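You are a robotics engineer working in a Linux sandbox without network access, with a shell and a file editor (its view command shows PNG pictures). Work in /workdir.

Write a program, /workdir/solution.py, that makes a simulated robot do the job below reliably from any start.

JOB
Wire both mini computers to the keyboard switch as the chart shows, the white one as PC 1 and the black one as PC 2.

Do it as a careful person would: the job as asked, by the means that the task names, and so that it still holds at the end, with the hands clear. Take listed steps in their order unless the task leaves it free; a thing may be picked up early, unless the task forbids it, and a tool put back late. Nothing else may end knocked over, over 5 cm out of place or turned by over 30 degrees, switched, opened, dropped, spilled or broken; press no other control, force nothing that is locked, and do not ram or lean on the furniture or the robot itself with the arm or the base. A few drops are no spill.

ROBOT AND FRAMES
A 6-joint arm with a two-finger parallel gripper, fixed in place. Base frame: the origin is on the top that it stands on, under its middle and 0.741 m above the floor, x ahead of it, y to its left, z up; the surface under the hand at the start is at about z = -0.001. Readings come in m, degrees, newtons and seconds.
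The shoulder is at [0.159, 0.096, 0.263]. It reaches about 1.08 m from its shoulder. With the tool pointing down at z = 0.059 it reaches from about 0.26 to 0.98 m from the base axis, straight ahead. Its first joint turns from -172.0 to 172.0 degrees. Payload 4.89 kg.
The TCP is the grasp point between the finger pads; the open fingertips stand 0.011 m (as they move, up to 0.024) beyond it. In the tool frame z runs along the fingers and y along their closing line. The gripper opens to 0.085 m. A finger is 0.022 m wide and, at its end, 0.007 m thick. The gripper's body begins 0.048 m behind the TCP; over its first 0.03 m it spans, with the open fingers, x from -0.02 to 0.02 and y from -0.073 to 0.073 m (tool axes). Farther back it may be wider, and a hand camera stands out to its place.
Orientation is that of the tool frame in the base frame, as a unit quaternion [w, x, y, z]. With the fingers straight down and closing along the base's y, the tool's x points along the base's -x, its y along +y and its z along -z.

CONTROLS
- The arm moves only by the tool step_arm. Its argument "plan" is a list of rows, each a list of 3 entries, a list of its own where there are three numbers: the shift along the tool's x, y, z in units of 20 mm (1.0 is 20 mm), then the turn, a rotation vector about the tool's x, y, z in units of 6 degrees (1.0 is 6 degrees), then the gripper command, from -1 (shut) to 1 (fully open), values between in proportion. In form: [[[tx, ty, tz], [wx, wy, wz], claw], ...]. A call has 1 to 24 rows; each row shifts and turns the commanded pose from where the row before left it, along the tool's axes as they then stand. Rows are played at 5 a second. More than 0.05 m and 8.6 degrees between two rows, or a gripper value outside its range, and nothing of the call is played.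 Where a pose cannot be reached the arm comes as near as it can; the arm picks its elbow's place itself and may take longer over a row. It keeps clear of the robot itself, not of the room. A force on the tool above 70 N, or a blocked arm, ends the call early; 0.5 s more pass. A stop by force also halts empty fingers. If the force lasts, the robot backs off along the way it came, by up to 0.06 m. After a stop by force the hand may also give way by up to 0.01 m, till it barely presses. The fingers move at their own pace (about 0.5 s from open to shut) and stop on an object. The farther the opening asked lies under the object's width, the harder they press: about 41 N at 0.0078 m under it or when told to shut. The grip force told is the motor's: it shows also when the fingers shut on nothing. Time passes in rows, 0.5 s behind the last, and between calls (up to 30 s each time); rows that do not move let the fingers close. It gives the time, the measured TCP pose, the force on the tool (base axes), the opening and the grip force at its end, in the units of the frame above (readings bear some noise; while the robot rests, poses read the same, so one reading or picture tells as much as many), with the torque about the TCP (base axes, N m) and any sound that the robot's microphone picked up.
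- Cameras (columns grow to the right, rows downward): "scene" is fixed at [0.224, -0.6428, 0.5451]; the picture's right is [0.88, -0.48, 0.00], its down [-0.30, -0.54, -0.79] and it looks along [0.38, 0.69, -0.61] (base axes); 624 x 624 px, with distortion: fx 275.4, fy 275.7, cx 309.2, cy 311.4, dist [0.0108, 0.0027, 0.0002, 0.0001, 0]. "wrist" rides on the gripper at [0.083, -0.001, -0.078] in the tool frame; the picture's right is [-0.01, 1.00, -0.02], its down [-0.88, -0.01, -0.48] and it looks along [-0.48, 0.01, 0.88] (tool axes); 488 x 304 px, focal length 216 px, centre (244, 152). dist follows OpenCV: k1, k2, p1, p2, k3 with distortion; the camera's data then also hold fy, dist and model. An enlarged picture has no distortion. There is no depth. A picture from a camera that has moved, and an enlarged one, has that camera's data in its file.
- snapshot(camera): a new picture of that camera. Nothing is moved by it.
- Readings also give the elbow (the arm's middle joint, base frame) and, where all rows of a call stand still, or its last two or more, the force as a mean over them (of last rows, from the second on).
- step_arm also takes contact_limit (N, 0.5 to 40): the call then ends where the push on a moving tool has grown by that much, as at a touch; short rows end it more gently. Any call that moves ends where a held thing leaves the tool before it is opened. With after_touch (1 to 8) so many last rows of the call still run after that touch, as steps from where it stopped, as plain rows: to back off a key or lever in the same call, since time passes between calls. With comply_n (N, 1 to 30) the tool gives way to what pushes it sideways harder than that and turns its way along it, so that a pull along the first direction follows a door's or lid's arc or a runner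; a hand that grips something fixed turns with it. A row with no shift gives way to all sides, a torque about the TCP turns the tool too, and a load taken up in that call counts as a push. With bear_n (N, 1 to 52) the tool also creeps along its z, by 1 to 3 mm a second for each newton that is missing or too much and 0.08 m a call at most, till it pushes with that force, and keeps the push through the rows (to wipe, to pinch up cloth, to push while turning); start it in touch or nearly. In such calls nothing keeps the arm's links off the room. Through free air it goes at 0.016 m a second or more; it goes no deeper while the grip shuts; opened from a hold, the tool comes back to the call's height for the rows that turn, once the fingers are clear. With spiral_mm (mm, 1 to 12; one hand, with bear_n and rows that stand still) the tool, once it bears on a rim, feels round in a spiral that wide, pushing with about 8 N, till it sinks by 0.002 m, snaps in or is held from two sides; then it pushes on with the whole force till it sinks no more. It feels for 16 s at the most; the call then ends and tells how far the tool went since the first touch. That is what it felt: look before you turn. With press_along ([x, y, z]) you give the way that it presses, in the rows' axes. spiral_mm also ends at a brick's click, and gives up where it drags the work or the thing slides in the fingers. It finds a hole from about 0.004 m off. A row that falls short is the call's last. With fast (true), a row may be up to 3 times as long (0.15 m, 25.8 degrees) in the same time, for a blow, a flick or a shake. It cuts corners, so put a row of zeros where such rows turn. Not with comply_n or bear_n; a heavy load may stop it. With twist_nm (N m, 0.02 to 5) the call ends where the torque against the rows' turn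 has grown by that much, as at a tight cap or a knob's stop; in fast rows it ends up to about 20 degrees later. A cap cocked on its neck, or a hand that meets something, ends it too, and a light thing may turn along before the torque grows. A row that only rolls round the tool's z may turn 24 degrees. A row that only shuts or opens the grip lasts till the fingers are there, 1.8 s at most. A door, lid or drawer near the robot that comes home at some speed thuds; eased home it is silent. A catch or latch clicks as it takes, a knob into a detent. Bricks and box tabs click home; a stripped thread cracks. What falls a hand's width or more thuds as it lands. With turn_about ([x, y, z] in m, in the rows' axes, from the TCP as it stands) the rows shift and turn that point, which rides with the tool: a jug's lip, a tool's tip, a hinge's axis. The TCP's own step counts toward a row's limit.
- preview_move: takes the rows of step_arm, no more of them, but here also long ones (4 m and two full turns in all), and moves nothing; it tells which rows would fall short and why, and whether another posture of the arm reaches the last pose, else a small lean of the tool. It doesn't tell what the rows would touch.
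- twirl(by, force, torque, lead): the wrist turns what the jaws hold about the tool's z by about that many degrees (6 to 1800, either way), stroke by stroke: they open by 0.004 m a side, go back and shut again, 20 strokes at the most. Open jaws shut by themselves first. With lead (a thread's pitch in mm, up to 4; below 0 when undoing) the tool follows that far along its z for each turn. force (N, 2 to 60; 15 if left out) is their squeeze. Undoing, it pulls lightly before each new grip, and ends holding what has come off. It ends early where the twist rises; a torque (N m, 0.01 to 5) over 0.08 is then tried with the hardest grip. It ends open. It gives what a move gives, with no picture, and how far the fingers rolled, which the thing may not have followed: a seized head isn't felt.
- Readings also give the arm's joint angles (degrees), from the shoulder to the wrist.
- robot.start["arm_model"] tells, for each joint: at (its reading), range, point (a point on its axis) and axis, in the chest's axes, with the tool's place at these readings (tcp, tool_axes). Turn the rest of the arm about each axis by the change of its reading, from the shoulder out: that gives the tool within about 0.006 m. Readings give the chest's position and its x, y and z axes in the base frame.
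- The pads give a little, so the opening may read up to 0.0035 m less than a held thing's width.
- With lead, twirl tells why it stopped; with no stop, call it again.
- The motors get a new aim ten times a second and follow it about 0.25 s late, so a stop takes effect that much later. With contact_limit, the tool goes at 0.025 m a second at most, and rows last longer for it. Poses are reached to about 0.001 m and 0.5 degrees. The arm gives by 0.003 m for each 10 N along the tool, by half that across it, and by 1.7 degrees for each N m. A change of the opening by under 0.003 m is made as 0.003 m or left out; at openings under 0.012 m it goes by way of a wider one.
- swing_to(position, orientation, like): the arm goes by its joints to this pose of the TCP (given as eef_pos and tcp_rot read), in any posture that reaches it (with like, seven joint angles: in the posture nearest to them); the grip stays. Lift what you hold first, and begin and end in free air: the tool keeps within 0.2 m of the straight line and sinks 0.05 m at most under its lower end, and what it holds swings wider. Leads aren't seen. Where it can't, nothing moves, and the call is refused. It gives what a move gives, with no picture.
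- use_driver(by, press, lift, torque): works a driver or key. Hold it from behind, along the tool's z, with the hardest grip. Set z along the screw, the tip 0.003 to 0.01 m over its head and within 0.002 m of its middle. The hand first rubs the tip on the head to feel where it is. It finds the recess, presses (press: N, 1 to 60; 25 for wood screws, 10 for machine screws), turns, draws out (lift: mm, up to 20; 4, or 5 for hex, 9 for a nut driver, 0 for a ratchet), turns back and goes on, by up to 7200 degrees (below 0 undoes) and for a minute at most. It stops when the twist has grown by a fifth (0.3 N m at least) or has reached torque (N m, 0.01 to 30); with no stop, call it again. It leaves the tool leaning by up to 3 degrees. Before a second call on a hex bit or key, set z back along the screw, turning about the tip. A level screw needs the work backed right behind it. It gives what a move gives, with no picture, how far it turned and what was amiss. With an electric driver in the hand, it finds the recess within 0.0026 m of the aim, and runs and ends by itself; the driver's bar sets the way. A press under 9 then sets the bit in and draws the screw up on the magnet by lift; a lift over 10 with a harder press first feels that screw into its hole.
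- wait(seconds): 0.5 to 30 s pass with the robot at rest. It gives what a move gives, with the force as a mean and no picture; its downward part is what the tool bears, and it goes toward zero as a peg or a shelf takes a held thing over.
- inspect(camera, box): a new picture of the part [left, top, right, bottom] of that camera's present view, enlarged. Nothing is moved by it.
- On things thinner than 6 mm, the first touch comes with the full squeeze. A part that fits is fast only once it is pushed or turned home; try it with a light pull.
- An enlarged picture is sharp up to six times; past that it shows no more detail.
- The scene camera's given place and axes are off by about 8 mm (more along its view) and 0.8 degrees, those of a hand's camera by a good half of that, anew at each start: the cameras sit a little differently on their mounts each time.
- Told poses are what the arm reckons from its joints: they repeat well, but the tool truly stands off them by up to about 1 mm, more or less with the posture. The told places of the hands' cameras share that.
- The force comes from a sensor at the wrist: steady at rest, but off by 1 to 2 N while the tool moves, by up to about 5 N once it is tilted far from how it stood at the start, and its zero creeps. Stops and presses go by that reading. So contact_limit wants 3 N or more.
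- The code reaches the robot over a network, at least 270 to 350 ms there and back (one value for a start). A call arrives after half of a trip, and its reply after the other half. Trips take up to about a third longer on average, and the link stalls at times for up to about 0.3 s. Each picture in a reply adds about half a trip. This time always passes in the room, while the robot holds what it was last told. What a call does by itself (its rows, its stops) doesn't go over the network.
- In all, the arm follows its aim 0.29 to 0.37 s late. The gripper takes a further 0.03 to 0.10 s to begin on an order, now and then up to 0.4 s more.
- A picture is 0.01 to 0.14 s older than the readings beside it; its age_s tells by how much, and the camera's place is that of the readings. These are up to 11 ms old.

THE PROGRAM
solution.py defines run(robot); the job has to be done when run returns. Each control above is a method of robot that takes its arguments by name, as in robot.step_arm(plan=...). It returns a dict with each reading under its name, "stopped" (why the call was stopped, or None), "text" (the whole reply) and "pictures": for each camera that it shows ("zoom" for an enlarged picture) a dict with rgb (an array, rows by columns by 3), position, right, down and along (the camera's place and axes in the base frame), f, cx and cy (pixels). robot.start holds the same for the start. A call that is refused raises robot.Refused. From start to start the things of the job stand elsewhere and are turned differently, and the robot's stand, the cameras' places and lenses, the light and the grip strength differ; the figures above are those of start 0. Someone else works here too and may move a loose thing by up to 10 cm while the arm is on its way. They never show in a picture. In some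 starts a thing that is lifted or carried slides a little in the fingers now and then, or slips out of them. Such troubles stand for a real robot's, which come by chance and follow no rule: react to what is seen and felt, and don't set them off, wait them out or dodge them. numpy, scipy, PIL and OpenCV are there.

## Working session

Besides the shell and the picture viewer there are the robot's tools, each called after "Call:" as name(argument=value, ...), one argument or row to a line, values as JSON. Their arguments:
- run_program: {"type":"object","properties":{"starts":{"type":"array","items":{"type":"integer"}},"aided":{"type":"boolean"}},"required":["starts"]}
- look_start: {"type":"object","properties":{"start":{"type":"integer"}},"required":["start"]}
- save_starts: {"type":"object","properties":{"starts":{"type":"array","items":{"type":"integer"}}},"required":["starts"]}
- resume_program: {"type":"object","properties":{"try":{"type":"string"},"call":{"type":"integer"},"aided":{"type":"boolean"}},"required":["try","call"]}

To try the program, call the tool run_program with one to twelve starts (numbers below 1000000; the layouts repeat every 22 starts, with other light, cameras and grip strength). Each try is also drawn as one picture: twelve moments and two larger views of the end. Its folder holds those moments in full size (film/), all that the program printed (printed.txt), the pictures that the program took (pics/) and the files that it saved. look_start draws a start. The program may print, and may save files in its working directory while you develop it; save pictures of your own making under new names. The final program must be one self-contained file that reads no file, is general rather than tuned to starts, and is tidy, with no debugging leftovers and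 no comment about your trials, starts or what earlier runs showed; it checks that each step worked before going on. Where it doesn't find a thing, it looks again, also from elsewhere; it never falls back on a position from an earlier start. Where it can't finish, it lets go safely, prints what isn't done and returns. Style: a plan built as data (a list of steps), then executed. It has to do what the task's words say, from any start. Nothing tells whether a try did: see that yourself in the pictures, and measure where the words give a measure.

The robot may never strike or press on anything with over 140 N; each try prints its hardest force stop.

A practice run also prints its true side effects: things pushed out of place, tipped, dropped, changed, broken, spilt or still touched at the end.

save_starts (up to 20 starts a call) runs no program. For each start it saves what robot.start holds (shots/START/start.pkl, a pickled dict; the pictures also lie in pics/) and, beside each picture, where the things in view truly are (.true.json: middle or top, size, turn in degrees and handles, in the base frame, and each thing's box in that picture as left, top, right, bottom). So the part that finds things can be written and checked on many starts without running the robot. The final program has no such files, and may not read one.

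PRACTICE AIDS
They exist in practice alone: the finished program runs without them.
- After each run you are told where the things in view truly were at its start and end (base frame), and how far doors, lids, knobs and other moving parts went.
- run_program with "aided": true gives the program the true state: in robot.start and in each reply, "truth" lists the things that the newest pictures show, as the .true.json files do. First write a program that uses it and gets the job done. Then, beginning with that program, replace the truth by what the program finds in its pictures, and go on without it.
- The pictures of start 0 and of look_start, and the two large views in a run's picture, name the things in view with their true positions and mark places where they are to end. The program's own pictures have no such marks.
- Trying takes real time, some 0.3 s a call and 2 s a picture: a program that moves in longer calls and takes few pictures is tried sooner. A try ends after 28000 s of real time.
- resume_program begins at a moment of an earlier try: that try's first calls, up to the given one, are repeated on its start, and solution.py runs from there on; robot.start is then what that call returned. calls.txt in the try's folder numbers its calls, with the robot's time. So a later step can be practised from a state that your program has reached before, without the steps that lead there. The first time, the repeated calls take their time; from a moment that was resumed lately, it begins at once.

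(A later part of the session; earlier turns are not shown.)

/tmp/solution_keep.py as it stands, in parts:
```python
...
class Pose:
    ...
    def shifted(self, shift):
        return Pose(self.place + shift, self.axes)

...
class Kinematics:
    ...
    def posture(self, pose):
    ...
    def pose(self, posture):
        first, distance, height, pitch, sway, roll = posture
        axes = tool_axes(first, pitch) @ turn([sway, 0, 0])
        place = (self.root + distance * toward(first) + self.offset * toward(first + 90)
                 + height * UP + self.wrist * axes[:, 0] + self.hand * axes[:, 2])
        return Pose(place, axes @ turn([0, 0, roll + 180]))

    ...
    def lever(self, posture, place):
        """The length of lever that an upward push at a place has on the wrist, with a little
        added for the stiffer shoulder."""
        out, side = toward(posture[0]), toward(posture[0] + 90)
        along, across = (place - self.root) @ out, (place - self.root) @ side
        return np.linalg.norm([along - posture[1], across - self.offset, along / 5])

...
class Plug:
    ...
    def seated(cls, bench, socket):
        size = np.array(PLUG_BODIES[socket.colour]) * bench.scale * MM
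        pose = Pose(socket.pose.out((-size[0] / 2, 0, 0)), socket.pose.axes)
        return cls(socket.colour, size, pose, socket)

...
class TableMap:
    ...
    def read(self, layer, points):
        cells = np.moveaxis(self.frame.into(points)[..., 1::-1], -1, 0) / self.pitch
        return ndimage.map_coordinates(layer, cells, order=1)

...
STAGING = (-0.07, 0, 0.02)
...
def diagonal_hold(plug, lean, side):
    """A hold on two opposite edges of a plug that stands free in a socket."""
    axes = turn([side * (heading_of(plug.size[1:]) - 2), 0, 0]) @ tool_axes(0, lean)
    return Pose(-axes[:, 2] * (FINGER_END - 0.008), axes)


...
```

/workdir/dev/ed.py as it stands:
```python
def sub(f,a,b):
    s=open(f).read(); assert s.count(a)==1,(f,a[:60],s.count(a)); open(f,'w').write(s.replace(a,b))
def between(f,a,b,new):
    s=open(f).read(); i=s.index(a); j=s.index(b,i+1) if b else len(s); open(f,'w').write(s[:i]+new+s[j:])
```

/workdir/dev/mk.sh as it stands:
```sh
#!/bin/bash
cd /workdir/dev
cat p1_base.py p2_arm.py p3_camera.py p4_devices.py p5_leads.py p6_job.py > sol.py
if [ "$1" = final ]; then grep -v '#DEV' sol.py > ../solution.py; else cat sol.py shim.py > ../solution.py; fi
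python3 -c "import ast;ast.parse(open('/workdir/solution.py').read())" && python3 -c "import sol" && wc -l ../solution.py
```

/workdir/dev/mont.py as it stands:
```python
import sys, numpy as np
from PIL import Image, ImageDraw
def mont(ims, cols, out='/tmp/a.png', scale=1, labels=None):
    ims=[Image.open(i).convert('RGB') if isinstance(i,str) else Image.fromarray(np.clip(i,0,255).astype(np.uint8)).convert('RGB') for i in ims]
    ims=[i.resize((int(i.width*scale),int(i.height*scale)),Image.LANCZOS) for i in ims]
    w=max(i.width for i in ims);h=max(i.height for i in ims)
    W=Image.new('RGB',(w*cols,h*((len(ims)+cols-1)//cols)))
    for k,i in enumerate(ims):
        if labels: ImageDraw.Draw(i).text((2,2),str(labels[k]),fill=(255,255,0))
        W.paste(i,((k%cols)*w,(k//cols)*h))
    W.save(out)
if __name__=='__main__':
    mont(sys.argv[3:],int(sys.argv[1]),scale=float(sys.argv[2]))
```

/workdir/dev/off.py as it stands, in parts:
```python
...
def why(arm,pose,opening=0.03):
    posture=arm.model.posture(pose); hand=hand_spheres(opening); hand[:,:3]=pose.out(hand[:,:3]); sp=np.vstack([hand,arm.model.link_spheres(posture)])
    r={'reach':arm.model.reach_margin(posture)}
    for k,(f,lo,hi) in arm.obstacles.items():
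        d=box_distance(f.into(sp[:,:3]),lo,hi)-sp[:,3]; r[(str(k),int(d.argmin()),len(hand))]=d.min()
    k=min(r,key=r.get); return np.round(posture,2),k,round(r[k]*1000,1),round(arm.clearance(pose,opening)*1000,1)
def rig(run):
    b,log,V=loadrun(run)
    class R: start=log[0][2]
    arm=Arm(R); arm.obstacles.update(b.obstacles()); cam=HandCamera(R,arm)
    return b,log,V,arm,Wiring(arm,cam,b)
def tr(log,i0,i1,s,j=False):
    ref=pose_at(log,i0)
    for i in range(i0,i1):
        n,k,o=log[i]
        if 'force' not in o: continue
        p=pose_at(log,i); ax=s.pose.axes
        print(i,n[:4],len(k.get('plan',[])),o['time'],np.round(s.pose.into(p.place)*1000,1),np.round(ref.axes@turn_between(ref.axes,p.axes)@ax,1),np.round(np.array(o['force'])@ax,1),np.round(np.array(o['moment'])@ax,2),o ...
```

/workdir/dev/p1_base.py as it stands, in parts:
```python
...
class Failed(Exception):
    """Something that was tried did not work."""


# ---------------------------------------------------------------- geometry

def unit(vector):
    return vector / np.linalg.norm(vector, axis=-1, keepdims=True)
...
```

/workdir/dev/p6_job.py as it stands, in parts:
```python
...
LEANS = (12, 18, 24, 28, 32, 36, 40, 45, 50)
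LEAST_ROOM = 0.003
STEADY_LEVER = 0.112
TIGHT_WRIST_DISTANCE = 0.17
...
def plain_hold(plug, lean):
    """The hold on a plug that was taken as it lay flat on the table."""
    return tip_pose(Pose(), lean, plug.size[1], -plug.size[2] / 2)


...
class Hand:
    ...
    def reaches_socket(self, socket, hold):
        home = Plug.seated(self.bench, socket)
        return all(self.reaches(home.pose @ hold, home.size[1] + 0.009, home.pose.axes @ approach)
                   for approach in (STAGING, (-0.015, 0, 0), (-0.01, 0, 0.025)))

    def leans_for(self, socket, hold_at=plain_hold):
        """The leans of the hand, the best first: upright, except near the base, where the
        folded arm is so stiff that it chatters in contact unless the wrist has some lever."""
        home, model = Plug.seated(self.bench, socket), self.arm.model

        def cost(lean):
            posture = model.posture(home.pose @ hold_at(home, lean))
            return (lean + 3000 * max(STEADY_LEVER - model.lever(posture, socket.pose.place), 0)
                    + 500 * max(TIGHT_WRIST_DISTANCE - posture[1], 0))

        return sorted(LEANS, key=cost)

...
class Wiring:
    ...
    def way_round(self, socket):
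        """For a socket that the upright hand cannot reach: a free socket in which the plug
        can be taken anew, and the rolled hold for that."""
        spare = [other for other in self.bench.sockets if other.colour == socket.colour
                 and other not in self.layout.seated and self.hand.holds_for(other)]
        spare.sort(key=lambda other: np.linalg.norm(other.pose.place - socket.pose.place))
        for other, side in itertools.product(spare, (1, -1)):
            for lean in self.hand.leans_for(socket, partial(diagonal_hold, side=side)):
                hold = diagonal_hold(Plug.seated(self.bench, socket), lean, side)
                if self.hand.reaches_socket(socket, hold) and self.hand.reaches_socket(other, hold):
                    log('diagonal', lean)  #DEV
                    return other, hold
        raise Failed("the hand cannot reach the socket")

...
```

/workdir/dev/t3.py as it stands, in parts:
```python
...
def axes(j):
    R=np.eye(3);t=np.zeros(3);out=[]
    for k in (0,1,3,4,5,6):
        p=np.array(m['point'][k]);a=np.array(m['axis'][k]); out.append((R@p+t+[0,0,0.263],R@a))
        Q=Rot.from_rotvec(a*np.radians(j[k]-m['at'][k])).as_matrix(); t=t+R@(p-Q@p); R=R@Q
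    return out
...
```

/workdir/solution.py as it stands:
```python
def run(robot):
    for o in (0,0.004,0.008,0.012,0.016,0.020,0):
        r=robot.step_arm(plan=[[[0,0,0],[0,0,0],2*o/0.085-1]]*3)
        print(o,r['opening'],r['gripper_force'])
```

```bash
cd /workdir/dev; cat > q.py <<'E'
from off import *
b,log,V,arm,w=rig('030_start21')
s=b.sockets[0]
tr(log,133,143,s)
plans=[log[i][1].get('plan') for i in range(136,141)]
src='''import numpy as np
P=%r
def run(robot):
    c=2*0.0157/0.085-1
    r=robot.step_arm(plan=[[[0,0,0],[0,0,0],c]]*3)
    print(r['opening'],r['gripper_force'])
    last=P[-1]
    short=[[list(np.array(last[0][0])),[0,0,0],c]]*2+[[[0,0,0],[0,0,0],c]]*3
    for p in P+[short]*3:
        if p is None: continue
        r=robot.step_arm(plan=[[a,b,c] for a,b,_ in p])
        print(r['eef_pos'],r['force'],r.get('mean force'),r['opening'],r['gripper_force'],r.get('heard'),r['stopped'])
        if r['stopped'] or r.get('heard'): break
'''%plans
open('../solution.py','w').write(src)
E
python3 q.py
```

```text
133 step 10 282.1 [-90.5  -7.5  33.7] [0. 0. 0.] [-1.5 -0.3 -0.2] [ 0.08 -0.12 -0.16] 0.0228 
134 wait 0 283.4 [-90.4  -7.6  33.7] [-0.1 -0.1 -0. ] [-1.4 -0.2 -0.1] [ 0.07 -0.1  -0.15] 0.0228 
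136 step 9 286.9 [-36.7  -6.4  13.3] [-0.1 -0.1 -0. ] [-1.9  0.1 -0.2] [ 0.05 -0.12 -0.19] 0.0228 
137 step 1 288.3 [-31.4  -7.1  13.3] [-0.1 -0.1 -0. ] [-2.   0.1 -0.1] [ 0.05 -0.16 -0.21] 0.0228 
138 wait 0 289.7 [-31.4  -7.   13.3] [-0.1 -0.1 -0. ] [-1.4 -0.1 -0.1] [ 0.07 -0.09 -0.16] 0.0228 
139 step 7 292.3 [-26.6  -6.7  13.4] [-0.7  0.2  0. ] [-3.2 -0.5 -2.2] [ 0.05 -0.02 -0.14] 0.0228 
140 step 6 294.3 [-26.1  -6.2  14.3] [-0.3 -0.1  0. ] [ -5.9  13.6 -58.6] [-0.12  1.28  0.  ] 0.0224 
141 step 1 296.2 [-26.2  -6.2  14.1] [-0.3 -0.2 -0. ] [-5.8  2.3 -0.6] [ 0.07 -0.09 -0.08] 0.0228 
```

Call:
resume_program(
  try="030_start21",
  call=135,
)

```text
start 21: the program ran to its end; ended at 295 s after 5 calls; force stops 1, the hardest at 70 N; side effects: ks video lead one a is still touched; picture: runs/033_start21/film.png
truly, at the start (base frame, m): red video lead middle [0.207, -0.328, -0.003]; red video plug middle [0.197, -0.249, 0.0], turned -56.0 degrees; red video plug middle [0.255, -0.195, 0.0], turned -18.0 degrees; blue usb lead middle [0.436, -0.272, 0.002]; blue usb plug middle [0.321, -0.18, -0.001], turned 46.0 degrees; blue usb plug middle [0.421, -0.196, 0.002], turned 36.0 degrees; red video lead middle [0.509, -0.277, -0.002]; red video plug middle [0.472, -0.16, 0.001], turned 1.0 degrees; red video plug middle [0.544, -0.159, 0.0], turned 0.0 degrees; blue usb lead middle [0.591, -0.291, -0.001]; blue usb plug middle [0.646, -0.196, -0.001], turned -62.0 degrees; blue usb plug middle [0.71, -0.231, -0.001], turned -51.0 degrees
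truly, at the end (base frame, m): red video lead middle [0.227, -0.207, 0.005]; red video plug middle [0.181, -0.077, 0.033], turned 1.0 degrees; red video plug middle [0.252, -0.107, 0.0], turned 14.0 degrees; blue usb lead middle [0.438, -0.271, 0.002]; blue usb plug middle [0.323, -0.18, -0.001], turned 53.0 degrees; blue usb plug middle [0.421, -0.196, 0.002], turned 36.0 degrees; red video lead middle [0.509, -0.277, -0.002]; red video plug middle [0.472, -0.16, 0.001], turned 1.0 degrees; red video plug middle [0.544, -0.159, 0.0], turned 0.0 degrees; blue usb lead middle [0.591, -0.291, -0.001]; blue usb plug middle [0.646, -0.196, -0.001], turned -62.0 degrees; blue usb plug middle [0.71, -0.231, -0.001], turned -51.0 degrees; wiring chart middle [0.389, 0.154, 0.119], turned -7.0 degrees
0.0228 53.3
[0.1881, -0.093, 0.0459] [0.2, -2.0, 0.1] None 0.0228 53.5 None None
[0.1882, -0.0879, 0.0459] [0.5, -2.0, 0.0] None 0.0228 53.0 None None
[0.1884, -0.0833, 0.0461] [-2.7, -1.7, -8.3] [-0.26, -2.86, -3.09] 0.0224 52.5 None None
[0.1881, -0.0828, 0.0457] [4.8, -8.1, 21.0] [-0.54, -4.34, -1.6] 0.0224 53.4 None stopped in row 6: the force on the tool passed its limit at 70 N (the readings are from after the stop); the commanded pose is now the measured one
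```

```bash
cd /workdir/dev; cp /tmp/solution_keep.py ../solution.py; cat > q.py <<'E'
from off import *
for run in ('031_start21','031_start43','031_start22','029_start44','026_start0'):
    b,log,V,arm,w=rig(run)
    s=b.sockets[0]; m=arm.model; home=Plug.seated(b,s)
    print(run,s.pose.place)
    for lean in (32,36,40,45):
        h=diagonal_hold(home,lean,1)
        po=m.posture(home.pose@h)
        ws=[why(arm,(home.pose@h).shifted(home.pose.axes@np.array(a)*p),home.size[1]+0.009)[1:]+(a,p) for a in (STAGING,(-0.015,0,0),(-0.01,0,0.025)) for p in (0,.5,1)]
        print(lean,round(m.lever(po,s.pose.place),3),min(ws,key=lambda x:x[2]))
E
python3 q.py
```

```text
031_start21 [ 0.1813 -0.0561  0.0329]
32 0.111 (('0', 48, 61), np.float64(5.6), np.float64(5.6), (-0.07, 0, 0.02), 0)
36 0.123 (('plate', 16, 61), np.float64(4.5), np.float64(4.5), (-0.07, 0, 0.02), 0)
40 0.136 (('plate', 17, 61), np.float64(2.6), np.float64(2.6), (-0.07, 0, 0.02), 0)
45 0.153 (('plate', 17, 61), np.float64(0.3), np.float64(0.3), (-0.07, 0, 0.02), 0)
031_start43 [ 0.1809 -0.0567  0.0327]
32 0.111 (('plate', 16, 61), np.float64(5.4), np.float64(5.4), (-0.07, 0, 0.02), 0)
36 0.123 (('plate', 16, 61), np.float64(4.1), np.float64(4.1), (-0.07, 0, 0.02), 0)
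40 0.136 (('plate', 17, 61), np.float64(2.1), np.float64(2.1), (-0.07, 0, 0.02), 0)
45 0.153 (('plate', 17, 61), np.float64(-0.1), np.float64(-0.1), (-0.07, 0, 0.02), 0)
031_start22 [ 0.2069 -0.0844  0.0365]
32 0.111 (('0', 48, 61), np.float64(5.1), np.float64(5.1), (-0.07, 0, 0.02), 0)
36 0.124 (('0', 48, 61), np.float64(5.7), np.float64(5.7), (-0.07, 0, 0.02), 0)
40 0.137 (('0', 48, 61), np.float64(6.2), np.float64(6.2), (-0.07, 0, 0.02), 0)
45 0.153 (('0', 48, 61), np.float64(7.0), np.float64(7.0), (-0.07, 0, 0.02), 0)
029_start44 [ 0.2066 -0.0837  0.0361]
32 0.111 (('0', 22, 61), np.float64(4.5), np.float64(4.5), (-0.07, 0, 0.02), 0)
36 0.124 (('0', 22, 61), np.float64(5.1), np.float64(5.1), (-0.07, 0, 0.02), 0)
40 0.137 (('0', 22, 61), np.float64(5.6), np.float64(5.6), (-0.07, 0, 0.02), 0)
45 0.153 (('0', 22, 61), np.float64(6.4), np.float64(6.4), (-0.07, 0, 0.02), 0)
026_start0 [ 0.2064 -0.0845  0.0361]
32 0.111 (('0', 22, 61), np.float64(5.2), np.float64(5.2), (-0.07, 0, 0.02), 0)
36 0.124 (('0', 22, 61), np.float64(5.7), np.float64(5.7), (-0.07, 0, 0.02), 0)
40 0.137 (('0', 22, 61), np.float64(6.3), np.float64(6.3), (-0.07, 0, 0.02), 0)
45 0.153 (('0', 22, 61), np.float64(7.0), np.float64(7.0), (-0.07, 0, 0.02), 0)
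```

```bash
cd /workdir/dev; cat ed.py; grep -n "partial" p*.py; cat p3_camera.py p4_devices.py
```

```text
def sub(f,a,b):
    s=open(f).read(); assert s.count(a)==1,(f,a[:60],s.count(a)); open(f,'w').write(s.replace(a,b))
def between(f,a,b,new):
    s=open(f).read(); i=s.index(a); j=s.index(b,i+1) if b else len(s); open(f,'w').write(s[:i]+new+s[j:])
p1_base.py:10:from functools import partial
p6_job.py:638:            for lean in self.hand.leans_for(socket, partial(diagonal_hold, side=side)):
# ------------------------------------------------------------------ camera

SIGHT_ANGLE = 17.0


class View:
    """A picture and the camera that took it.  The mount error (shift, rotation
    vector) is shared by all views of a camera and improves with calibration."""

    def __init__(self, picture, mount_error=np.zeros(6)):
        self.rgb = np.asarray(picture["rgb"], np.float32)
        axes = np.column_stack([picture[name] for name in ("right", "down", "along")])
        self.told = Pose(np.array(picture["position"]), Rotation.from_matrix(axes).as_matrix())
        self.focal = picture["f"]
        self.middle = np.array([picture["cx"], picture["cy"]]) - 0.5
        self.size = np.array(self.rgb.shape[1::-1])
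        self.mount_error = mount_error

    @property
    def camera(self):
        return self.told @ Pose(self.mount_error[:3], turn(self.mount_error[3:]))

    def project(self, points):
        seen = self.camera.into(points)
        return self.middle + self.focal * seen[..., :2] / np.maximum(seen[..., 2:], 1e-3)

    def on_level(self, pixels, height):
        """Where the rays through the pixels meet a level plane."""
        camera = self.camera
        flat = (pixels - self.middle) / self.focal
        rays = np.column_stack([flat, np.ones(len(flat))]) @ camera.axes.T
        return camera.place + rays * (height - camera.place[2]) / np.minimum(rays[:, 2:], -1e-3)

    def shows(self, points):
        pixels = self.project(points)
        return np.all((pixels >= 0) & (pixels <= self.size - 1), axis=-1)

    def sample(self, image, points):
        """Values of an image of this view at a grid of points in space."""
        pixels = self.project(points).astype(np.float32)
        return cv2.remap(image, pixels[..., 0], pixels[..., 1], cv2.INTER_LINEAR)

    def grey(self):
        return self.rgb @ np.float32([0.3, 0.59, 0.11])

    def tint(self, colour):
        """How strongly each pixel has a colour, once the light's cast is taken out."""
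        sparse = self.rgb[::3, ::3].reshape(-1, 3) + 1
        level = sparse.mean(1, keepdims=True)
        lit = level[:, 0] >= np.median(level)
        red, green, blue = np.moveaxis(self.rgb / np.median((sparse / level)[lit], axis=0), 2, 0)
        excess = {"red": red - green - np.maximum(green - blue, 0),
                  "blue": blue - red,
                  "orange": np.minimum(red, 1.25 * green) - blue}[colour]
        return excess / (red + green + blue + 20)


def plane_grid(middle, right, down, width, height, pitch):
    """Points of a picture that is laid flat on a plane."""
    across, along = (np.arange(-round(size / pitch / 2), round(size / pitch / 2) + 1) * pitch
                     for size in (width, height))
    return middle + across[None, :, None] * right + along[:, None, None] * down


def best_match(image, template):
    """Correlation and (row, column) of the template's middle where it fits best."""
    _, score, _, (column, row) = cv2.minMaxLoc(
        cv2.matchTemplate(image, template, cv2.TM_CCOEFF_NORMED))
    return score, (row + template.shape[0] // 2, column + template.shape[1] // 2)


class HandCamera:
    def __init__(self, robot, arm):
        self.robot = robot
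        self.arm = arm
        self.mount_error = np.zeros(6)
        self.finder = View(robot.start["pictures"]["wrist"], self.mount_error)
        self.mount = arm.pose.inverse() @ self.finder.told

    def viewpoint(self, target, heading, slant, distance, sight=SIGHT_ANGLE):
        """Tool pose that sees the target past the fingers, slant degrees off the vertical."""
        axes = tool_axes(heading, slant + sight)
        place = target - distance * tool_axes(heading, slant)[:, 2]
        return Pose(place - axes @ self.mount.place, axes)

    def face(self, target, heading, slant, distance, sight=SIGHT_ANGLE):
        """Goes to the free viewpoint that is most like the one asked for."""
        changes = itertools.product((0, 15, -15, 30, -30, 50, -50, 80, -80),
                                    (0, 10, -10, 20, -20), (0, 0.03, 0.06, 0.1, 0.16))
        for swing, tilt, back in sorted(changes, key=lambda c: abs(c[0]) + 2 * abs(c[1]) + 400 * c[2]):
            pose = self.viewpoint(target, heading + swing, slant + tilt, distance + back, sight)
            if self.arm.clearance(pose) > 0.015 and self.arm.route(pose, 0.035):
                self.arm.travel(pose)
                self.arm.rest()
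                return
        raise Failed("no free viewpoint")

    def picture(self, points=None):
        """The whole view, or the part of it that holds the points, enlarged."""
        size = self.finder.size
        low, high = np.zeros(2), size
        if points is not None:
            self.finder.told = self.arm.pose @ self.mount
            pixels = self.finder.project(points)
            half = size / 2 * np.clip((np.ptp(pixels, axis=0) / size).max(), 1 / 6, 1)
            middle = np.clip((pixels.min(0) + pixels.max(0)) / 2, half, size - half)
            low, high = middle - half, middle + half
        reply = self.robot.inspect(camera="wrist", box=[int(round(edge)) for edge in (*low, *high)])
        return View(reply["pictures"]["zoom"], self.mount_error)


# ----------------------------------------------------------------- devices
# Nominal measures in mm, from the foot of the middle of a device's front; their
# scale is measured.  The bench frame lies there for the switch: x along the
# fronts, y into the sockets.  A device is named by its side: -1, 0 or 1.

SOCKET_HEIGHT = 40
SWITCH_HEIGHT = 80
PORT_PAIRS = ((-1, -24, 24), (0, -78, -32), (0, 32, 78), (1, -24, 24))
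SWITCH_CASE = ((-104, 0, 0), (104, 98, SWITCH_HEIGHT))
COMPUTER_CASE = ((-61, 0, 0), (61, 118, 72))
COMPUTER_SEARCH = (0.235, 0.3, 0.17)
HOLES = {"red": (15.15, 5.6), "blue": (13.2, 5.6)}
RIM = 0.67
SWITCH_TITLE = (("P", -86.5, -69.1), ("C", -67.2, -47.6), ("1", -37.2, -22.4),
                ("P", 23.4, 40.8), ("C", 42.7, 62.3), ("2", 71.9, 86.9))
TITLE_MIDDLES = np.array([(x, y, SWITCH_HEIGHT) for x, y in (
    (-78.9, 25.4), (-58.3, 23.5), (-30.1, 22.3), (30.6, 25.4), (51.2, 23.5), (79.4, 22.9))])
TITLE_MIDDLE = (0, 23.3, SWITCH_HEIGHT)
TITLE_HEIGHT = 21
LABELS = {"red": (("V", -16.3, -9.2), ("I", -8.5, -6.9), ("D", -5.6, 0.9), ("E", 2.1, 8.0),
                  ("O", 8.8, 16.3)),
          "blue": (("U", -11.1, -4.5), ("S", -3.5, 3.1), ("B", 4.3, 11.2))}
LABEL_HEIGHT = 7.7
LABEL_ABOVE_SOCKET = 14.2
SEARCH_RADIUS = 0.5
SEARCH_HEIGHT = 0.4
SEARCH_BEARINGS = (-10, 10, 30, 50, 70, -35, -60)
SEARCH_SWINGS = (100, 150)
TITLE_VIEWS = ((0, 0, 0, 0.26, 12), (0, -55, 22, 0.24, 17), (0, 55, 22, 0.24, 17),
               (0, 0, -10, 0.17, 24))
BASELINE_VIEWS = ((-130, 0, 8, 0.2, 22), (130, 0, 8, 0.2, 22))
SWITCH_VIEWS = ((30, 50, 0.23), (0, 62, 0.25), (-25, 48, 0.23))
COMPUTER_VIEWS = ((25, 50, 0.22), (0, 58, 0.23), (0, 25, 0.2))
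SPARE_VIEWS = ((15, 40, 0.2), (-20, 45, 0.22), (40, 55, 0.25))


@dataclass(eq=False)
class Socket:
    device: str
    colour: str
    pose: Pose

    def __str__(self):
        return f"the {'video' if self.colour == 'red' else 'USB'} socket of {self.device}"


@dataclass
class Bench:
    frame: Pose
    scale: float
    middles: dict = field(default_factory=lambda: {s: s * COMPUTER_SEARCH[0] for s in (-1, 0, 1)})
    sockets: list = field(default_factory=list)

    def at(self, nominal, side=0):
        return self.frame.out(np.asarray(nominal) * self.scale * MM + (self.middles[side], 0, 0))

    @property
    def inward(self):
        return self.frame.heading + 90

    @property
    def table(self):
        return self.frame.place[2]

    def cases(self):
        return [self.frame.into(self.at(COMPUTER_CASE if side else SWITCH_CASE, side))
                for side in self.middles]

    def obstacles(self):
        """The cases, the table, and the room behind them that chart and wall may take."""
        boxes = self.cases() + [((-2, -2, -1), (2, 2, 0)), ((-2, 0.32, 0), (2, 1, 2)),
                                ((-0.3, 0.1, 0), (0.3, 0.4, 0.1)),
                                ((-0.3, 0.14, 0), (0.3, 0.4, 0.2)),
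                                ((-0.3, 0.19, 0), (0.3, 0.4, 0.29))]
        return {index: (self.frame, *box) for index, box in enumerate(boxes)}

    def fit(self, nominal, measured):
        """Takes the level frame and the scale that suit measured points of the switch."""
        model, seen = ((points[:, 0] + 1j * points[:, 1]) for points in (nominal * MM, measured))
        model = model - model.mean()
        factor = np.vdot(model, seen - seen.mean()) / np.vdot(model, model)
        axes = level_axes(np.angle(factor, deg=True))
        self.scale = abs(factor)
        self.frame = Pose(measured.mean(0) - axes @ nominal.mean(0) * self.scale * MM, axes)


def draw_letters(canvas, letters, row, height, pitch):
    """Draws bold capitals, each between its left and right edge, about the middle column."""
    for letter, left, right in letters:
        glyph = np.zeros((140, 140), np.uint8)
        cv2.putText(glyph, letter, (20, 115), cv2.FONT_HERSHEY_SIMPLEX, 4, 255, 20)
        x, y, wide, high = cv2.boundingRect(glyph)
        first, last = (round(canvas.shape[1] / 2 + edge / pitch) for edge in (left, right))
        top, bottom = (round(row + 0.5 + side * height / pitch / 2) for side in (-1, 1))
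        canvas[top:bottom, first:last] = cv2.resize(
            glyph[y:y + high, x:x + wide], (last - first, bottom - top),
            interpolation=cv2.INTER_AREA) / 255


def find_title(view):
    """A rough bench from the orange 'PC 1 | PC 2' on the switch's top, or None."""
    pitch = 2
    title = np.zeros((111, 111), np.float32)
    draw_letters(title, SWITCH_TITLE, 55, TITLE_HEIGHT, pitch)
    title[45:66, 55] = 0.7
    title = cv2.GaussianBlur(title, (0, 0), 1.0)
    under = np.append(view.camera.place[:2], SWITCH_HEIGHT * MM)
    grid = plane_grid(under, toward(0), toward(-90), 1.1, 1.1, pitch * MM)
    orange = view.sample(np.clip(view.tint("orange") - 0.05, 0, 0.15), grid)
    orange[::2, ::2] += 0.025
    found = []
    for heading, scale in itertools.product(range(0, 360, 4), (0.88, 0.94, 1.0, 1.06)):
        pattern = cv2.warpAffine(title, cv2.getRotationMatrix2D((55, 55), heading, scale), (111, 111))
        found.append((*best_match(orange, pattern), heading, scale))
    score, cell, heading, scale = max(found)
    log('title %.2f' % score)  #DEV
    if score < 0.6:
        return None
    axes = level_axes(heading)
    return Bench(Pose(grid[cell] - axes @ TITLE_MIDDLE * scale * MM, axes), scale)


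def title_marks(view, bench):
    """Pixels of the middles of those title letters that show whole, by letter index."""
    pitch = 0.25
    right, inward, _ = bench.frame.axes.T
    grid = plane_grid(bench.at(TITLE_MIDDLE), right, -inward, 0.25, 0.1, pitch * bench.scale * MM)
    orange = view.sample(view.tint("orange"), grid)
    title = np.zeros((111, 741), np.float32)
    draw_letters(title, SWITCH_TITLE, 55, TITLE_HEIGHT, pitch)
    score, cell = best_match(cv2.GaussianBlur(np.clip(orange, 0, None), (0, 0), 5),
                             cv2.GaussianBlur(title, (0, 0), 5))
    if score < 0.45:
        return {}
    peak = cv2.dilate(cv2.GaussianBlur(orange, (0, 0), 2), np.ones((25, 25), np.uint8))
    count, _, stats, middles = cv2.connectedComponentsWithStats(
        np.uint8(orange > np.maximum(0.45 * peak, 0.04)))
    expected = bench.at(TITLE_MIDDLES) + grid[cell] - bench.at(TITLE_MIDDLE)
    marks = {}
    for blob in range(1, count):
        wide, high = stats[blob, 2:4] * pitch
        place = grid[0, 0] + (right * middles[blob, 0] - inward * middles[blob, 1]) * pitch * bench.scale * MM
        misses = np.linalg.norm(expected - place, axis=1)
        _, left, right_edge = SWITCH_TITLE[misses.argmin()]
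        if misses.min() < 8 * MM and abs(high - TITLE_HEIGHT) < 3 and abs(wide - right_edge + left) < 3:
            marks[int(misses.argmin())] = view.project(place)
    return marks


def label_patterns(letters, width, pitch):
    """Pictures of a label, each with whether the case is lighter than the lettering."""
    label = np.zeros((round(5 / pitch) * 2 + 1, round(width / pitch / 2) * 2 + 1), np.float32)
    draw_letters(label, letters, len(label) // 2, LABEL_HEIGHT, pitch)
    label = cv2.GaussianBlur(label, (0, 0), 1.2)
    return (label, False), (-label, True)


def find_computer(view, bench, side):
    """How far along the fronts a computer's pair of labels shows, or None."""
    pitch, size = 0.5, bench.scale * MM
    letters = [(letter, left + middle, right + middle)
               for colour, middle in zip(LABELS, PORT_PAIRS[0][1:])
               for letter, left, right in LABELS[colour]]
    grid = plane_grid(bench.at((0, 0, SOCKET_HEIGHT + LABEL_ABOVE_SOCKET), side),
                      bench.frame.axes[:, 0], -UP, 170 * size, 36 * size, pitch * size)
    image = view.sample(view.grey(), grid)
    score, cell = max(best_match(image, label) for label, _ in label_patterns(letters, 86, pitch))
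    return bench.frame.into(grid[cell])[0] if score > 0.5 else None


def soft_box(x, y, width, height, blur):
    return ((special.erf((x + width / 2) / blur) - special.erf((x - width / 2) / blur))
            * (special.erf((y + height / 2) / blur) - special.erf((y - height / 2) / blur)) / 4)


def read_socket(view, bench, place):
    """Finds a socket near a place by its label and rim.

    Returns its pixel, the colour of lead that the label asks for and whether the
    case is lighter than the lettering; None if it does not show."""
    pitch, size = 0.25, bench.scale * MM
    right, grey = bench.frame.axes[:, 0], view.grey()
    above = UP * LABEL_ABOVE_SOCKET * size
    grid = plane_grid(place + above, right, -UP, 54 * size, 28 * size, pitch * size)
    image = view.sample(grey, grid)
    score, cell, colour, light = max((*best_match(image, label), colour, light) for colour in LABELS
                                     for label, light in label_patterns(LABELS[colour], 36, pitch))
    middle = grid[cell] - above
    grid = plane_grid(middle, right, -UP, 21 * size, 11 * size, 0.15 * size)
    if score < 0.55 or not view.shows(grid).all():
        return None
    values = view.sample(grey, grid).ravel()
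    x, y = (((grid - middle) @ axis).ravel() / size for axis in (right, UP))
    width, height = HOLES[colour]

    def misfit(guess):
        across, upward, blur = x - guess[0], y - guess[1], guess[2]
        parts = np.column_stack([np.ones_like(x), x, y, soft_box(across, upward, width, height, blur),
                                 soft_box(across, upward, width + 2 * RIM, height + 2 * RIM, blur)])
        return parts @ np.linalg.lstsq(parts, values, rcond=None)[0] - values

    fit = optimize.least_squares(misfit, [0, 0, 0.4], bounds=([-2, -2, 0.1], [2, 2, 1.2]))
    if fit.fun.var() > 0.5 * values.var() or np.abs(fit.x[:2]).max() > 1.2:
        return None
    return view.project(middle + (fit.x[0] * right + fit.x[1] * UP) * size), colour, light


def adjust(camera, sightings, guesses):
    """Solves for the hand camera's mount error and the sighted points together.

    A sighting is (view, point index, pixel, weight)."""
    by_view = {}
    for view, *rest in sightings:
        by_view.setdefault(view, []).append(rest)
    groups = [(view, *map(np.array, zip(*rows))) for view, rows in by_view.items()]

    def misfit(values):
        camera.mount_error[:] = values[:6]
        points = values[6:].reshape(-1, 3)
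        parts = [values[:3] * 0.02, values[3:6] * 0.0002, (points - guesses).ravel() * 0.003]
        for view, indices, pixels, weights in groups:
            distances = np.linalg.norm(points[indices] - view.told.place, axis=1)
            parts.append(((view.project(points[indices]) - pixels)
                          * (weights * distances / view.focal)[:, None]).ravel())
        return np.concatenate(parts) / MM

    fit = optimize.least_squares(misfit, np.append(camera.mount_error, guesses), x_scale="jac",
                                 loss="soft_l1", f_scale=0.15, max_nfev=40)
    misfit(fit.x)
    return fit.x[6:].reshape(-1, 3)


class BenchSurvey:
    """Collects sightings of the title letters and the sockets, and solves for them."""

    LETTERS = len(TITLE_MIDDLES)
    NOMINAL = np.vstack([TITLE_MIDDLES, [(x, 0, SOCKET_HEIGHT) for pair in PORT_PAIRS for x in pair[1:]]])
    SIDES = np.append(np.zeros(LETTERS, int), np.repeat([pair[0] for pair in PORT_PAIRS], 2))

    def __init__(self, arm, camera, bench):
        self.arm, self.camera, self.bench = arm, camera, bench
        self.title_views = []
        self.socket_views = []
        self.readings = {}
        self.measured = {}
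        arm.obstacles.update(bench.obstacles())

    def points(self):
        return np.array([self.measured.get(index, self.bench.at(nominal, side))
                         for index, (nominal, side) in enumerate(zip(self.NOMINAL, self.SIDES))])

    def shoot_title(self):
        corners = box_corners((-105, -5, SWITCH_HEIGHT), (105, 52, SWITCH_HEIGHT))
        self.title_views.append(self.camera.picture(self.bench.at(corners)))

    def look_at_title(self, aside, swing, *viewpoint):
        self.camera.face(self.bench.at(np.add(TITLE_MIDDLE, (aside, 0, 0))),
                         self.bench.inward + swing, *viewpoint)
        self.shoot_title()

    def face_front(self, side, middle, swing, *viewpoint):
        self.camera.face(self.bench.at((middle, 0, SOCKET_HEIGHT + 12), side),
                         self.bench.inward + swing, *viewpoint)

    def shoot_front(self, side, left, right):
        return self.camera.picture(self.bench.at(box_corners((left, 0, 28), (right, 0, 66)), side))

    def look_at_ports(self, pairs, *viewpoint):
        middle = np.mean([PORT_PAIRS[pair][1:] for pair in pairs])
        self.face_front(PORT_PAIRS[pairs[0]][0], middle, *viewpoint)
        for pair in pairs:
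            side, left, right = PORT_PAIRS[pair]
            self.socket_views.append((self.shoot_front(side, left - 25, right + 25), pair))

    def look_for_computer(self, side):
        for viewpoint, distance in itertools.product(COMPUTER_VIEWS, COMPUTER_SEARCH):
            self.bench.middles[side] = side * distance
            self.face_front(side, 0, *viewpoint)
            middle = find_computer(self.shoot_front(side, -85, 85), self.bench, side)
            if middle is not None:
                self.bench.middles[side] = middle
                self.arm.obstacles.update(self.bench.obstacles())
                return
        raise Failed("a computer was not found")

    def solve(self):
        points = self.points()
        sightings = [(view, index, pixel, 0.4) for view in self.title_views
                     for index, pixel in title_marks(view, self.bench).items()]
        self.readings = {index: [] for index in range(self.LETTERS, len(points))}
        for (view, pair), port in itertools.product(self.socket_views, (0, 1)):
            index = self.LETTERS + 2 * pair + port
            reading = read_socket(view, self.bench, points[index])
            if reading is not None:
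                sightings.append((view, index, reading[0], 1.0))
                self.readings[index].append(reading[1:])
        fixed = np.bincount([sighting[1] for sighting in sightings], minlength=len(points)) >= 2
        on_switch = fixed & (self.SIDES == 0)
        if on_switch.sum() < 3:
            raise Failed("the switch's lettering could not be measured")
        points = adjust(self.camera, sightings, points)
        self.measured = {index: points[index] for index in np.flatnonzero(fixed)}
        self.bench.fit(self.NOMINAL[on_switch], points[on_switch])
        self.arm.obstacles.update(self.bench.obstacles())

    def unsure_pairs(self):
        return sorted({(index - self.LETTERS) // 2 for index, readings in self.readings.items()
                       if len(readings) < 2 or len(set(readings)) > 1})

    def run(self):
        for viewpoint in TITLE_VIEWS:
            self.look_at_title(*viewpoint)
        self.solve()
        for viewpoint in BASELINE_VIEWS:
            self.look_at_title(*viewpoint)
        for viewpoint in SWITCH_VIEWS:
            self.look_at_ports((1, 2), *viewpoint)
            self.shoot_title()
        self.solve()
        for pair in (0, 3):
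            self.look_for_computer(PORT_PAIRS[pair][0])
            for viewpoint in COMPUTER_VIEWS:
                self.look_at_ports((pair,), *viewpoint)
        self.solve()
        for viewpoint in SPARE_VIEWS:
            for pair in self.unsure_pairs():
                self.look_at_ports((pair,), *viewpoint)
                self.solve()
        self.name_sockets()

    def name_sockets(self):
        for index, readings in self.readings.items():
            if len(readings) < 2:
                raise Failed("a socket was not found")
            colour, light = max(readings, key=readings.count)
            computer = "the white computer" if light else "the black computer"
            device = {1: "PC 1", 2: "PC 2"}.get((index - self.LETTERS) // 2, computer)
            pose = Pose(self.measured[index], level_axes(self.bench.inward))
            self.bench.sockets.append(Socket(device, colour, pose))
        if len({str(socket) for socket in self.bench.sockets}) < len(self.readings):
            raise Failed("the sockets could not be told apart")


def measure_bench(arm, camera):
    """Looks round for the switch, then measures it and the computers; None if that fails."""
    first = heading_of(arm.aim.place)
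    arm.slide(arm.aim.shifted(UP * max(SEARCH_HEIGHT - arm.aim.place[2], 0)), 0.03)
    for swing, change in itertools.product(SEARCH_SWINGS, SEARCH_BEARINGS):
        bearing = first + change
        try:
            arm.travel(Pose(SEARCH_RADIUS * toward(bearing) + SEARCH_HEIGHT * UP,
                            tool_axes(bearing + swing, 25)), contact_limit=15)
            bench = find_title(camera.picture())
            if bench is not None:
                BenchSurvey(arm, camera, bench).run()
                return bench
        except Failed as reason:
            print(f"Looking for the devices: {reason}")
            camera.mount_error[:] = 0
    return None
```

```bash
cd /workdir/dev; python3 - <<'E'
from ed import *
sub('p1_base.py','from functools import partial\n','')
sub('p6_job.py','LEAST_ROOM = 0.003\n','DIAGONAL_LEANS = (36, 32, 28, 24, 18)\nLEAST_ROOM = 0.003\n')
sub('p6_job.py','def leans_for(self, socket, hold_at=plain_hold):','def leans_for(self, socket):')
sub('p6_job.py','home.pose @ hold_at(home, lean)','home.pose @ plain_hold(home, lean)')
between('p6_job.py','        for other, side in itertools.product(spare, (1, -1)):','        raise Failed("the hand cannot reach the socket")',
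'''        for other, lean, side in itertools.product(spare, DIAGONAL_LEANS, (1, -1)):
            hold = diagonal_hold(Plug.seated(self.bench, socket), lean, side)
            if self.hand.reaches_socket(socket, hold) and self.hand.reaches_socket(other, hold):
                log('diagonal', lean)  #DEV
                return other, hold
''')
E
./mk.sh; cat p5_leads.py
```

```text
1907 ../solution.py
# ------------------------------------------------------------------- leads
# A plug's frame lies in the middle of its body, with x toward its metal tongue.

PLUG_BODIES = {"red": (30, 21, 12), "blue": (28, 17, 10)}
PLUG_ROUNDING = 0.0014
TONGUE = 0.0085
SLEEVE = 0.01
CORD_LENGTH = 0.4
CORD_STEP = 0.008
FINGER_GAPS = (0.006, 0.004, 0.0025)


@dataclass(eq=False)
class Plug:
    colour: str
    size: np.ndarray
    pose: Pose
    socket: Socket = None
    mate: object = None
    cord: np.ndarray = None

    @classmethod
    def seated(cls, bench, socket):
        size = np.array(PLUG_BODIES[socket.colour]) * bench.scale * MM
        pose = Pose(socket.pose.out((-size[0] / 2, 0, 0)), socket.pose.axes)
        return cls(socket.colour, size, pose, socket)

    @property
    def tail(self):
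        return self.pose.out((-self.size[0] / 2 - SLEEVE, 0, 0))

    @property
    def on_edge(self):
        return self.size[2] > self.size[1]

    def surroundings(self, margin):
        half = (self.size / 2 + margin) * (1, 1, 0)
        return self.pose.out(box_corners(-half, half))


def loop_between(first, second):
    """The rough course of a slack cord between two plugs."""
    part = np.linspace(0, 1, 32)[:, None]
    guides = (first.tail, first.pose.out((-0.24, 0, 0)), second.pose.out((-0.2, 0, 0)), second.tail)
    return sum(special.comb(3, i) * part ** i * (1 - part) ** (3 - i) * guide
               for i, guide in enumerate(guides))


def lead_tint(view, bench, colour):
    """The view's tint without the cases, whose glossy fronts mirror the plugs."""
    tint = view.tint(colour)
    for case in bench.cases():
        corners = view.project(bench.frame.out(box_corners(*case)))
        cv2.fillConvexPoly(tint, cv2.convexHull(np.int32(np.clip(corners, -2e4, 2e4))), 0)
    return tint


def strips(back, front, near, far):
    """Points on two level strips that mirror each other about the x axis."""
    along, across = (np.linspace(a, b, int(abs(b - a) / (2 * MM)) + 2)
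                     for a, b in ((back, front), (near, far)))
    return np.array(list(itertools.product(along, np.append(across, -across), [0.0])))


def plug_pattern(size):
    """Weighted groups of points: where a plug shows its colour and where it does not."""
    end, side = size[:2] / 2
    return ((strips(-end + MM, end - MM, MM, side - MM), 1.0),
            (strips(-end - 14 * MM, -end - 2 * MM, 0, MM), 0.4),
            (strips(-end, end, side + 2 * MM, side + 3 * MM), -0.6),
            (strips(end + 2 * MM, end + 6 * MM, MM, side / 2), -0.5),
            (strips(-end - 12 * MM, -end - 4 * MM, 6 * MM, 7 * MM), -0.3))


class TableMap:
    """The leads, laid flat from pictures taken at one viewpoint.  Its layers show each colour
    (solid, faint), all that is in a finger's way (taken) and what stands above a cord (high)."""

    def __init__(self, bench, views, area, pitch):
        self.bench, self.pitch, self.eye = bench, pitch, views[0].camera.place
        low, high = np.array(area)
        right, inward, _ = bench.frame.axes.T
        middle = bench.frame.out((low + high) / 2)
        self.grid = plane_grid(middle, right, inward, *(high - low)[:2], pitch)
        self.frame = Pose(self.grid[0, 0], bench.frame.axes)
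        self.solid, self.faint = {}, {}
        for colour in PLUG_BODIES:
            tints = [view.sample(lead_tint(view, bench, colour), self.grid) for view in views]
            layer = cv2.GaussianBlur(np.max(tints, axis=0), (0, 0), 0.6)
            layer /= max(self.blurred(layer, 0.009).max(), 0.2)
            self.solid[colour] = np.clip((layer - 0.25) / 0.4, 0, 1)
            self.faint[colour] = np.clip((layer - 0.12) / 0.25, 0, 1)
        self.taken = np.float32(np.max(list(self.solid.values()), axis=0) > 0.3)
        disc = cv2.getStructuringElement(cv2.MORPH_ELLIPSE, (round(0.011 / pitch),) * 2)
        self.high = cv2.morphologyEx(self.taken, cv2.MORPH_OPEN, disc)
        self.hanging = np.zeros_like(self.taken)

    def blurred(self, layer, width):
        return cv2.blur(layer, (round(width / self.pitch) | 1,) * 2)

    def read(self, layer, points):
        cells = np.moveaxis(self.frame.into(points)[..., 1::-1], -1, 0) / self.pitch
        return ndimage.map_coordinates(layer, cells, order=1)

    def cells(self, points):
        return np.int32(np.round(self.frame.into(points)[:, :2] / self.pitch))

    def mark_tongues(self, plugs):
        for plug, layer in itertools.product(plugs, (self.taken, self.high)):
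            end = plug.size[0] / 2
            tongue = plug.pose.out(strips(end, end + TONGUE, 0, 0.007))
            cv2.fillConvexPoly(layer, cv2.convexHull(self.cells(tongue)), 1)

    def mark_hanging(self, other):
        """What lies elsewhere in the map from another viewpoint is not on the table."""
        moved = self.taken * (1 - cv2.dilate(other.taken, np.ones((3, 3))))
        self.hanging = cv2.morphologyEx(moved, cv2.MORPH_OPEN, np.ones((2, 2)))
        self.high = np.maximum(self.high, self.hanging)

    def shows(self, plug):
        top = plug.pose.out(strips(-0.012, 0, 0, 0.005))
        return self.read(self.solid[plug.colour], self.flattened(top)).mean() > 0.5

    def other_colour_at(self, points, colour):
        return any(self.read(layer, points).max() > 0.5
                   for other, layer in self.solid.items() if other != colour)

    def covers(self, plug):
        """Whether a cord runs over a plug, so that it would come between the fingers."""
        end, side = plug.size[:2] / 2
        ahead = plug.pose.out(strips(end + 0.003, end + 0.006, 0, side + 0.001))
        return (self.other_colour_at(plug.pose.out(strips(-end, end, 0, side - 0.001)), plug.colour)
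                or self.read(self.hanging, ahead).max() > 0.9)

    def openings(self, frame, width, layer=None):
        """The openings, widest first, at which the fingers fit beside a thing."""
        layer = self.taken if layer is None else layer
        grounds = {width + 2 * gap: strips(-0.012, 0.012, width / 2 + 0.003,
                                           width / 2 + gap + FINGER_THICKNESS + MM) for gap in FINGER_GAPS}
        return [opening for opening, ground in grounds.items()
                if self.read(layer, frame.out(ground)).max() < 0.9]

    def cord_openings(self, frame, colour):
        crossed = self.other_colour_at(frame.out(strips(-0.012, 0.012, 0, 0.007)), colour)
        return [] if crossed else self.openings(frame, 0.008)

    def centred_on_cord(self, frame, colour):
        line = strips(-0.012, 0.012, 0, 0.001)
        frames = [frame @ Pose((0, shift * MM, 0)) for shift in sorted(range(-8, 9), key=abs)]
        return max(frames, key=lambda frame: self.read(self.solid[colour], frame.out(line)).mean().round(1))

    def room_for(self, plug, courses):
        """A layer of distances to the leads and to the courses that cords are yet to take,
        but not to the plug and the cord that moves with it."""
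        taken = self.taken.copy()
        for points, width in ((plug.surroundings(0), 0.02), (plug.cord[:12], 0.009)):
            cv2.polylines(taken, [self.cells(points)], False, 0, round(width / self.pitch))
        for course in courses:
            cv2.polylines(taken, [self.cells(course)], False, 1, round(0.02 / self.pitch))
        return ndimage.distance_transform_edt(taken == 0) * self.pitch

    def flattened(self, points):
        """Where points above the table appear in the map."""
        rays = points - self.eye
        return self.eye + rays * (self.frame.place[2] - self.eye[2]) / rays[..., 2:]

    def loose_plugs(self, colour, seated):
        """The plugs that lie on the table, flat or on edge, the plainest first."""
        layer = self.solid[colour]
        places = self.grid[self.blurred(layer, 0.01) > 0.5]
        for plug in seated:
            if plug.colour == colour:
                places = places[np.linalg.norm(places - self.flattened(plug.pose.place), axis=1) > 0.02]
        flat = np.array(PLUG_BODIES[colour]) * self.bench.scale * MM
        choices, scores = [], []
        for size, doubt in ((flat, 0), (flat[[0, 2, 1]], 0.15)):
            pattern = plug_pattern(size)
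            for axes in map(level_axes, range(0, 360, 8)):
                choices.append((size, axes))
                scores.append(sum(weight * self.read(layer, places[:, None] + points @ axes.T).mean(1)
                                  for points, weight in pattern) - doubt)
        scores, plugs = np.array(scores), []
        while scores.size and scores.max() > 0.75:
            choice, index = np.unravel_index(scores.argmax(), scores.shape)
            size, axes = choices[choice]
            pose = Pose(np.append(places[index, :2], self.bench.table + size[2] / 2), axes)
            plugs.append(Plug(colour, size, pose))
            plugs[-1].score = scores.max()  #DEV
            reach = size / 2 + (0.012, 0.005, 1)
            scores[:, box_distance(pose.into(places), -reach, reach) < 0] = 0
        return plugs

    def trace(self, plug, others):
        """Follows the cord from a plug; gives the cost and path of reaching each other plug."""
        bends = np.radians([-28, -15, -6, 0, 6, 15, 28])
        paths = self.flattened(plug.tail)[None, None]
        angles, costs = np.radians([plug.pose.heading + 180]), np.zeros(1)
        arrivals = {other: (np.inf, None) for other in others}
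        for length in np.arange(CORD_STEP, 1.25 * CORD_LENGTH, CORD_STEP):
            parents = np.repeat(np.arange(len(costs)), len(bends))
            angles = (angles[:, None] + bends).ravel()
            ways = np.column_stack([np.cos(angles), np.sin(angles), np.zeros(len(angles))])
            places = paths[parents, -1] + ways * CORD_STEP
            costs = (costs[:, None] + 2 * bends ** 2).ravel() + 1
            costs -= self.read(self.faint[plug.colour], places)
            order = np.argsort(costs)
            cells = np.round(np.column_stack([places[:, :2] / 0.004, angles / 0.3]))[order]
            kept = order[np.sort(np.unique(cells, axis=0, return_index=True)[1])[:400]]
            paths = np.concatenate([paths[parents[kept]], places[kept, None]], axis=1)
            angles, costs, ways = angles[kept], costs[kept], ways[kept]
            for other in others:
                misses = np.linalg.norm(paths[:, -1] - self.flattened(other.tail), axis=1)
                totals = (costs + misses / 0.005 + 3 * (1 - ways @ other.pose.axes[:, 0])
                          + ((length - CORD_LENGTH) / 0.03) ** 2)
                if totals.min() < arrivals[other][0]:
                    arrivals[other] = totals.min(), paths[totals.argmin()]
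        return arrivals

    def pair_up(self, plugs, may_pair):
        """Tells each of the four plugs of a colour its mate and the course of its cord."""
        ways = {plug: self.trace(plug, set(plugs) - {plug}) for plug in plugs}
        pairings = [list(zip(order, order[::-1])) for order in itertools.permutations(plugs)]
        pairings = [pairs for pairs in pairings if all(may_pair(*pair) for pair in pairs)]
        for plug, mate in min(pairings, key=lambda pairs: sum(ways[a][b][0] for a, b in pairs)):
            plug.mate, plug.cord = mate, ways[plug][mate][1]
            plug.costs = (ways[plug][mate][0], min(w[0] for o, w in ways[plug].items() if o is not mate))  #DEV


def find_outline(view, tint, pose, corners, reach):
    """Points on a box that make its outline in a view.  With each: the outward step in pixels
    per metre, and the pixel near it at which the tint ends (NaN where it does not)."""
    pixels = view.project(pose.out(corners))
    per_metre = view.focal / np.linalg.norm(pose.place - view.camera.place)
    hull = cv2.convexHull(np.float32(pixels), returnPoints=False).ravel()
    points, normals = [], []
    for first, second in zip(hull, np.roll(hull, -1)):
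        across, down = pixels[second] - pixels[first]
        count = int(np.hypot(across, down) / per_metre / (0.5 * MM))
        points += list(np.linspace(corners[first], corners[second], count))
        normals += [(down, -across)] * count
    points, normals = np.array(points), unit(np.array(normals)) * per_metre
    steps = PLUG_ROUNDING + np.arange(-reach - 0.6, reach + 0.6, 0.1) * MM
    lines = view.project(pose.out(points))[:, None] + steps[:, None] * normals[:, None]
    profiles = ndimage.map_coordinates(tint, lines.T[::-1], order=1, mode="nearest").T
    falls = profiles[:, :-8] + profiles[:, 2:-6] - profiles[:, 6:-2] - profiles[:, 8:]
    edges = lines[np.arange(len(lines)), falls.argmax(1) + 4]
    edges[falls.max(1) < max(0.4 * np.median(profiles.max(1)), 0.06)] = np.nan
    return points, normals, edges


def beside_sleeve(points):
    return (points[:, 0] <= points[:, 0].min()) & (np.abs(points[:, 1]) > 4 * MM)


def but_the_front(points):
    return points[:, 0] < points[:, 0].max()


def fit_plug(views, plug, freedom, part=None):
    """Fits a plug's outline, or a part of it, by the chosen ones of x, y, z, roll, pitch and yaw.

    Returns the pose and the share of the outline that lies on an edge of the plug's colour."""
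    tints = [cv2.GaussianBlur(view.tint(plug.colour), (0, 0), 1.0) for view in views]
    corners = box_corners(PLUG_ROUNDING - plug.size / 2, plug.size / 2 - PLUG_ROUNDING)
    pose = plug.pose

    def moved(values):
        change = values @ np.eye(6)[list(freedom)]
        return pose @ Pose(change[:3] * MM, turn(change[3:]))

    def misses(values):
        parts = []
        for view, (points, normals, edges) in zip(views, outlines):
            offsets = np.sum((edges - view.project(moved(values).out(points))) * normals, axis=1)
            offsets /= np.sum(normals ** 2, axis=1)
            parts.append(offsets[part(points)] if part else offsets)
        return (np.concatenate(parts) - PLUG_ROUNDING) / MM

    for reach in (7, 4, 2, 1.2):
        outlines = [find_outline(*pair, pose, corners, reach) for pair in zip(views, tints)]
        fit = optimize.least_squares(lambda values: np.append(np.nan_to_num(misses(values)), 0.05 * values),
                                     np.zeros(len(freedom)), loss="cauchy", f_scale=reach / 6)
        share = np.mean(np.abs(misses(fit.x)) < 0.8)
        pose = moved(fit.x)
    return pose, share
```

```bash
cd /workdir/dev; python3 - <<'E'
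from ed import *
sub('p1_base.py','''    """Something that was tried did not work."""
''','''    """Something that was tried did not work."""


# A picture that makes no sense shows as an error in the arithmetic on it.
SETBACKS = (Failed, ValueError, cv2.error)
''')
sub('p4_devices.py','except Failed as reason:','except SETBACKS as reason:')
s=open('p6_job.py').read()
print(s.count('except Failed'))
open('p6_job.py','w').write(s.replace('except Failed','except SETBACKS'))
E
./mk.sh
```

```text
3
1911 ../solution.py
```

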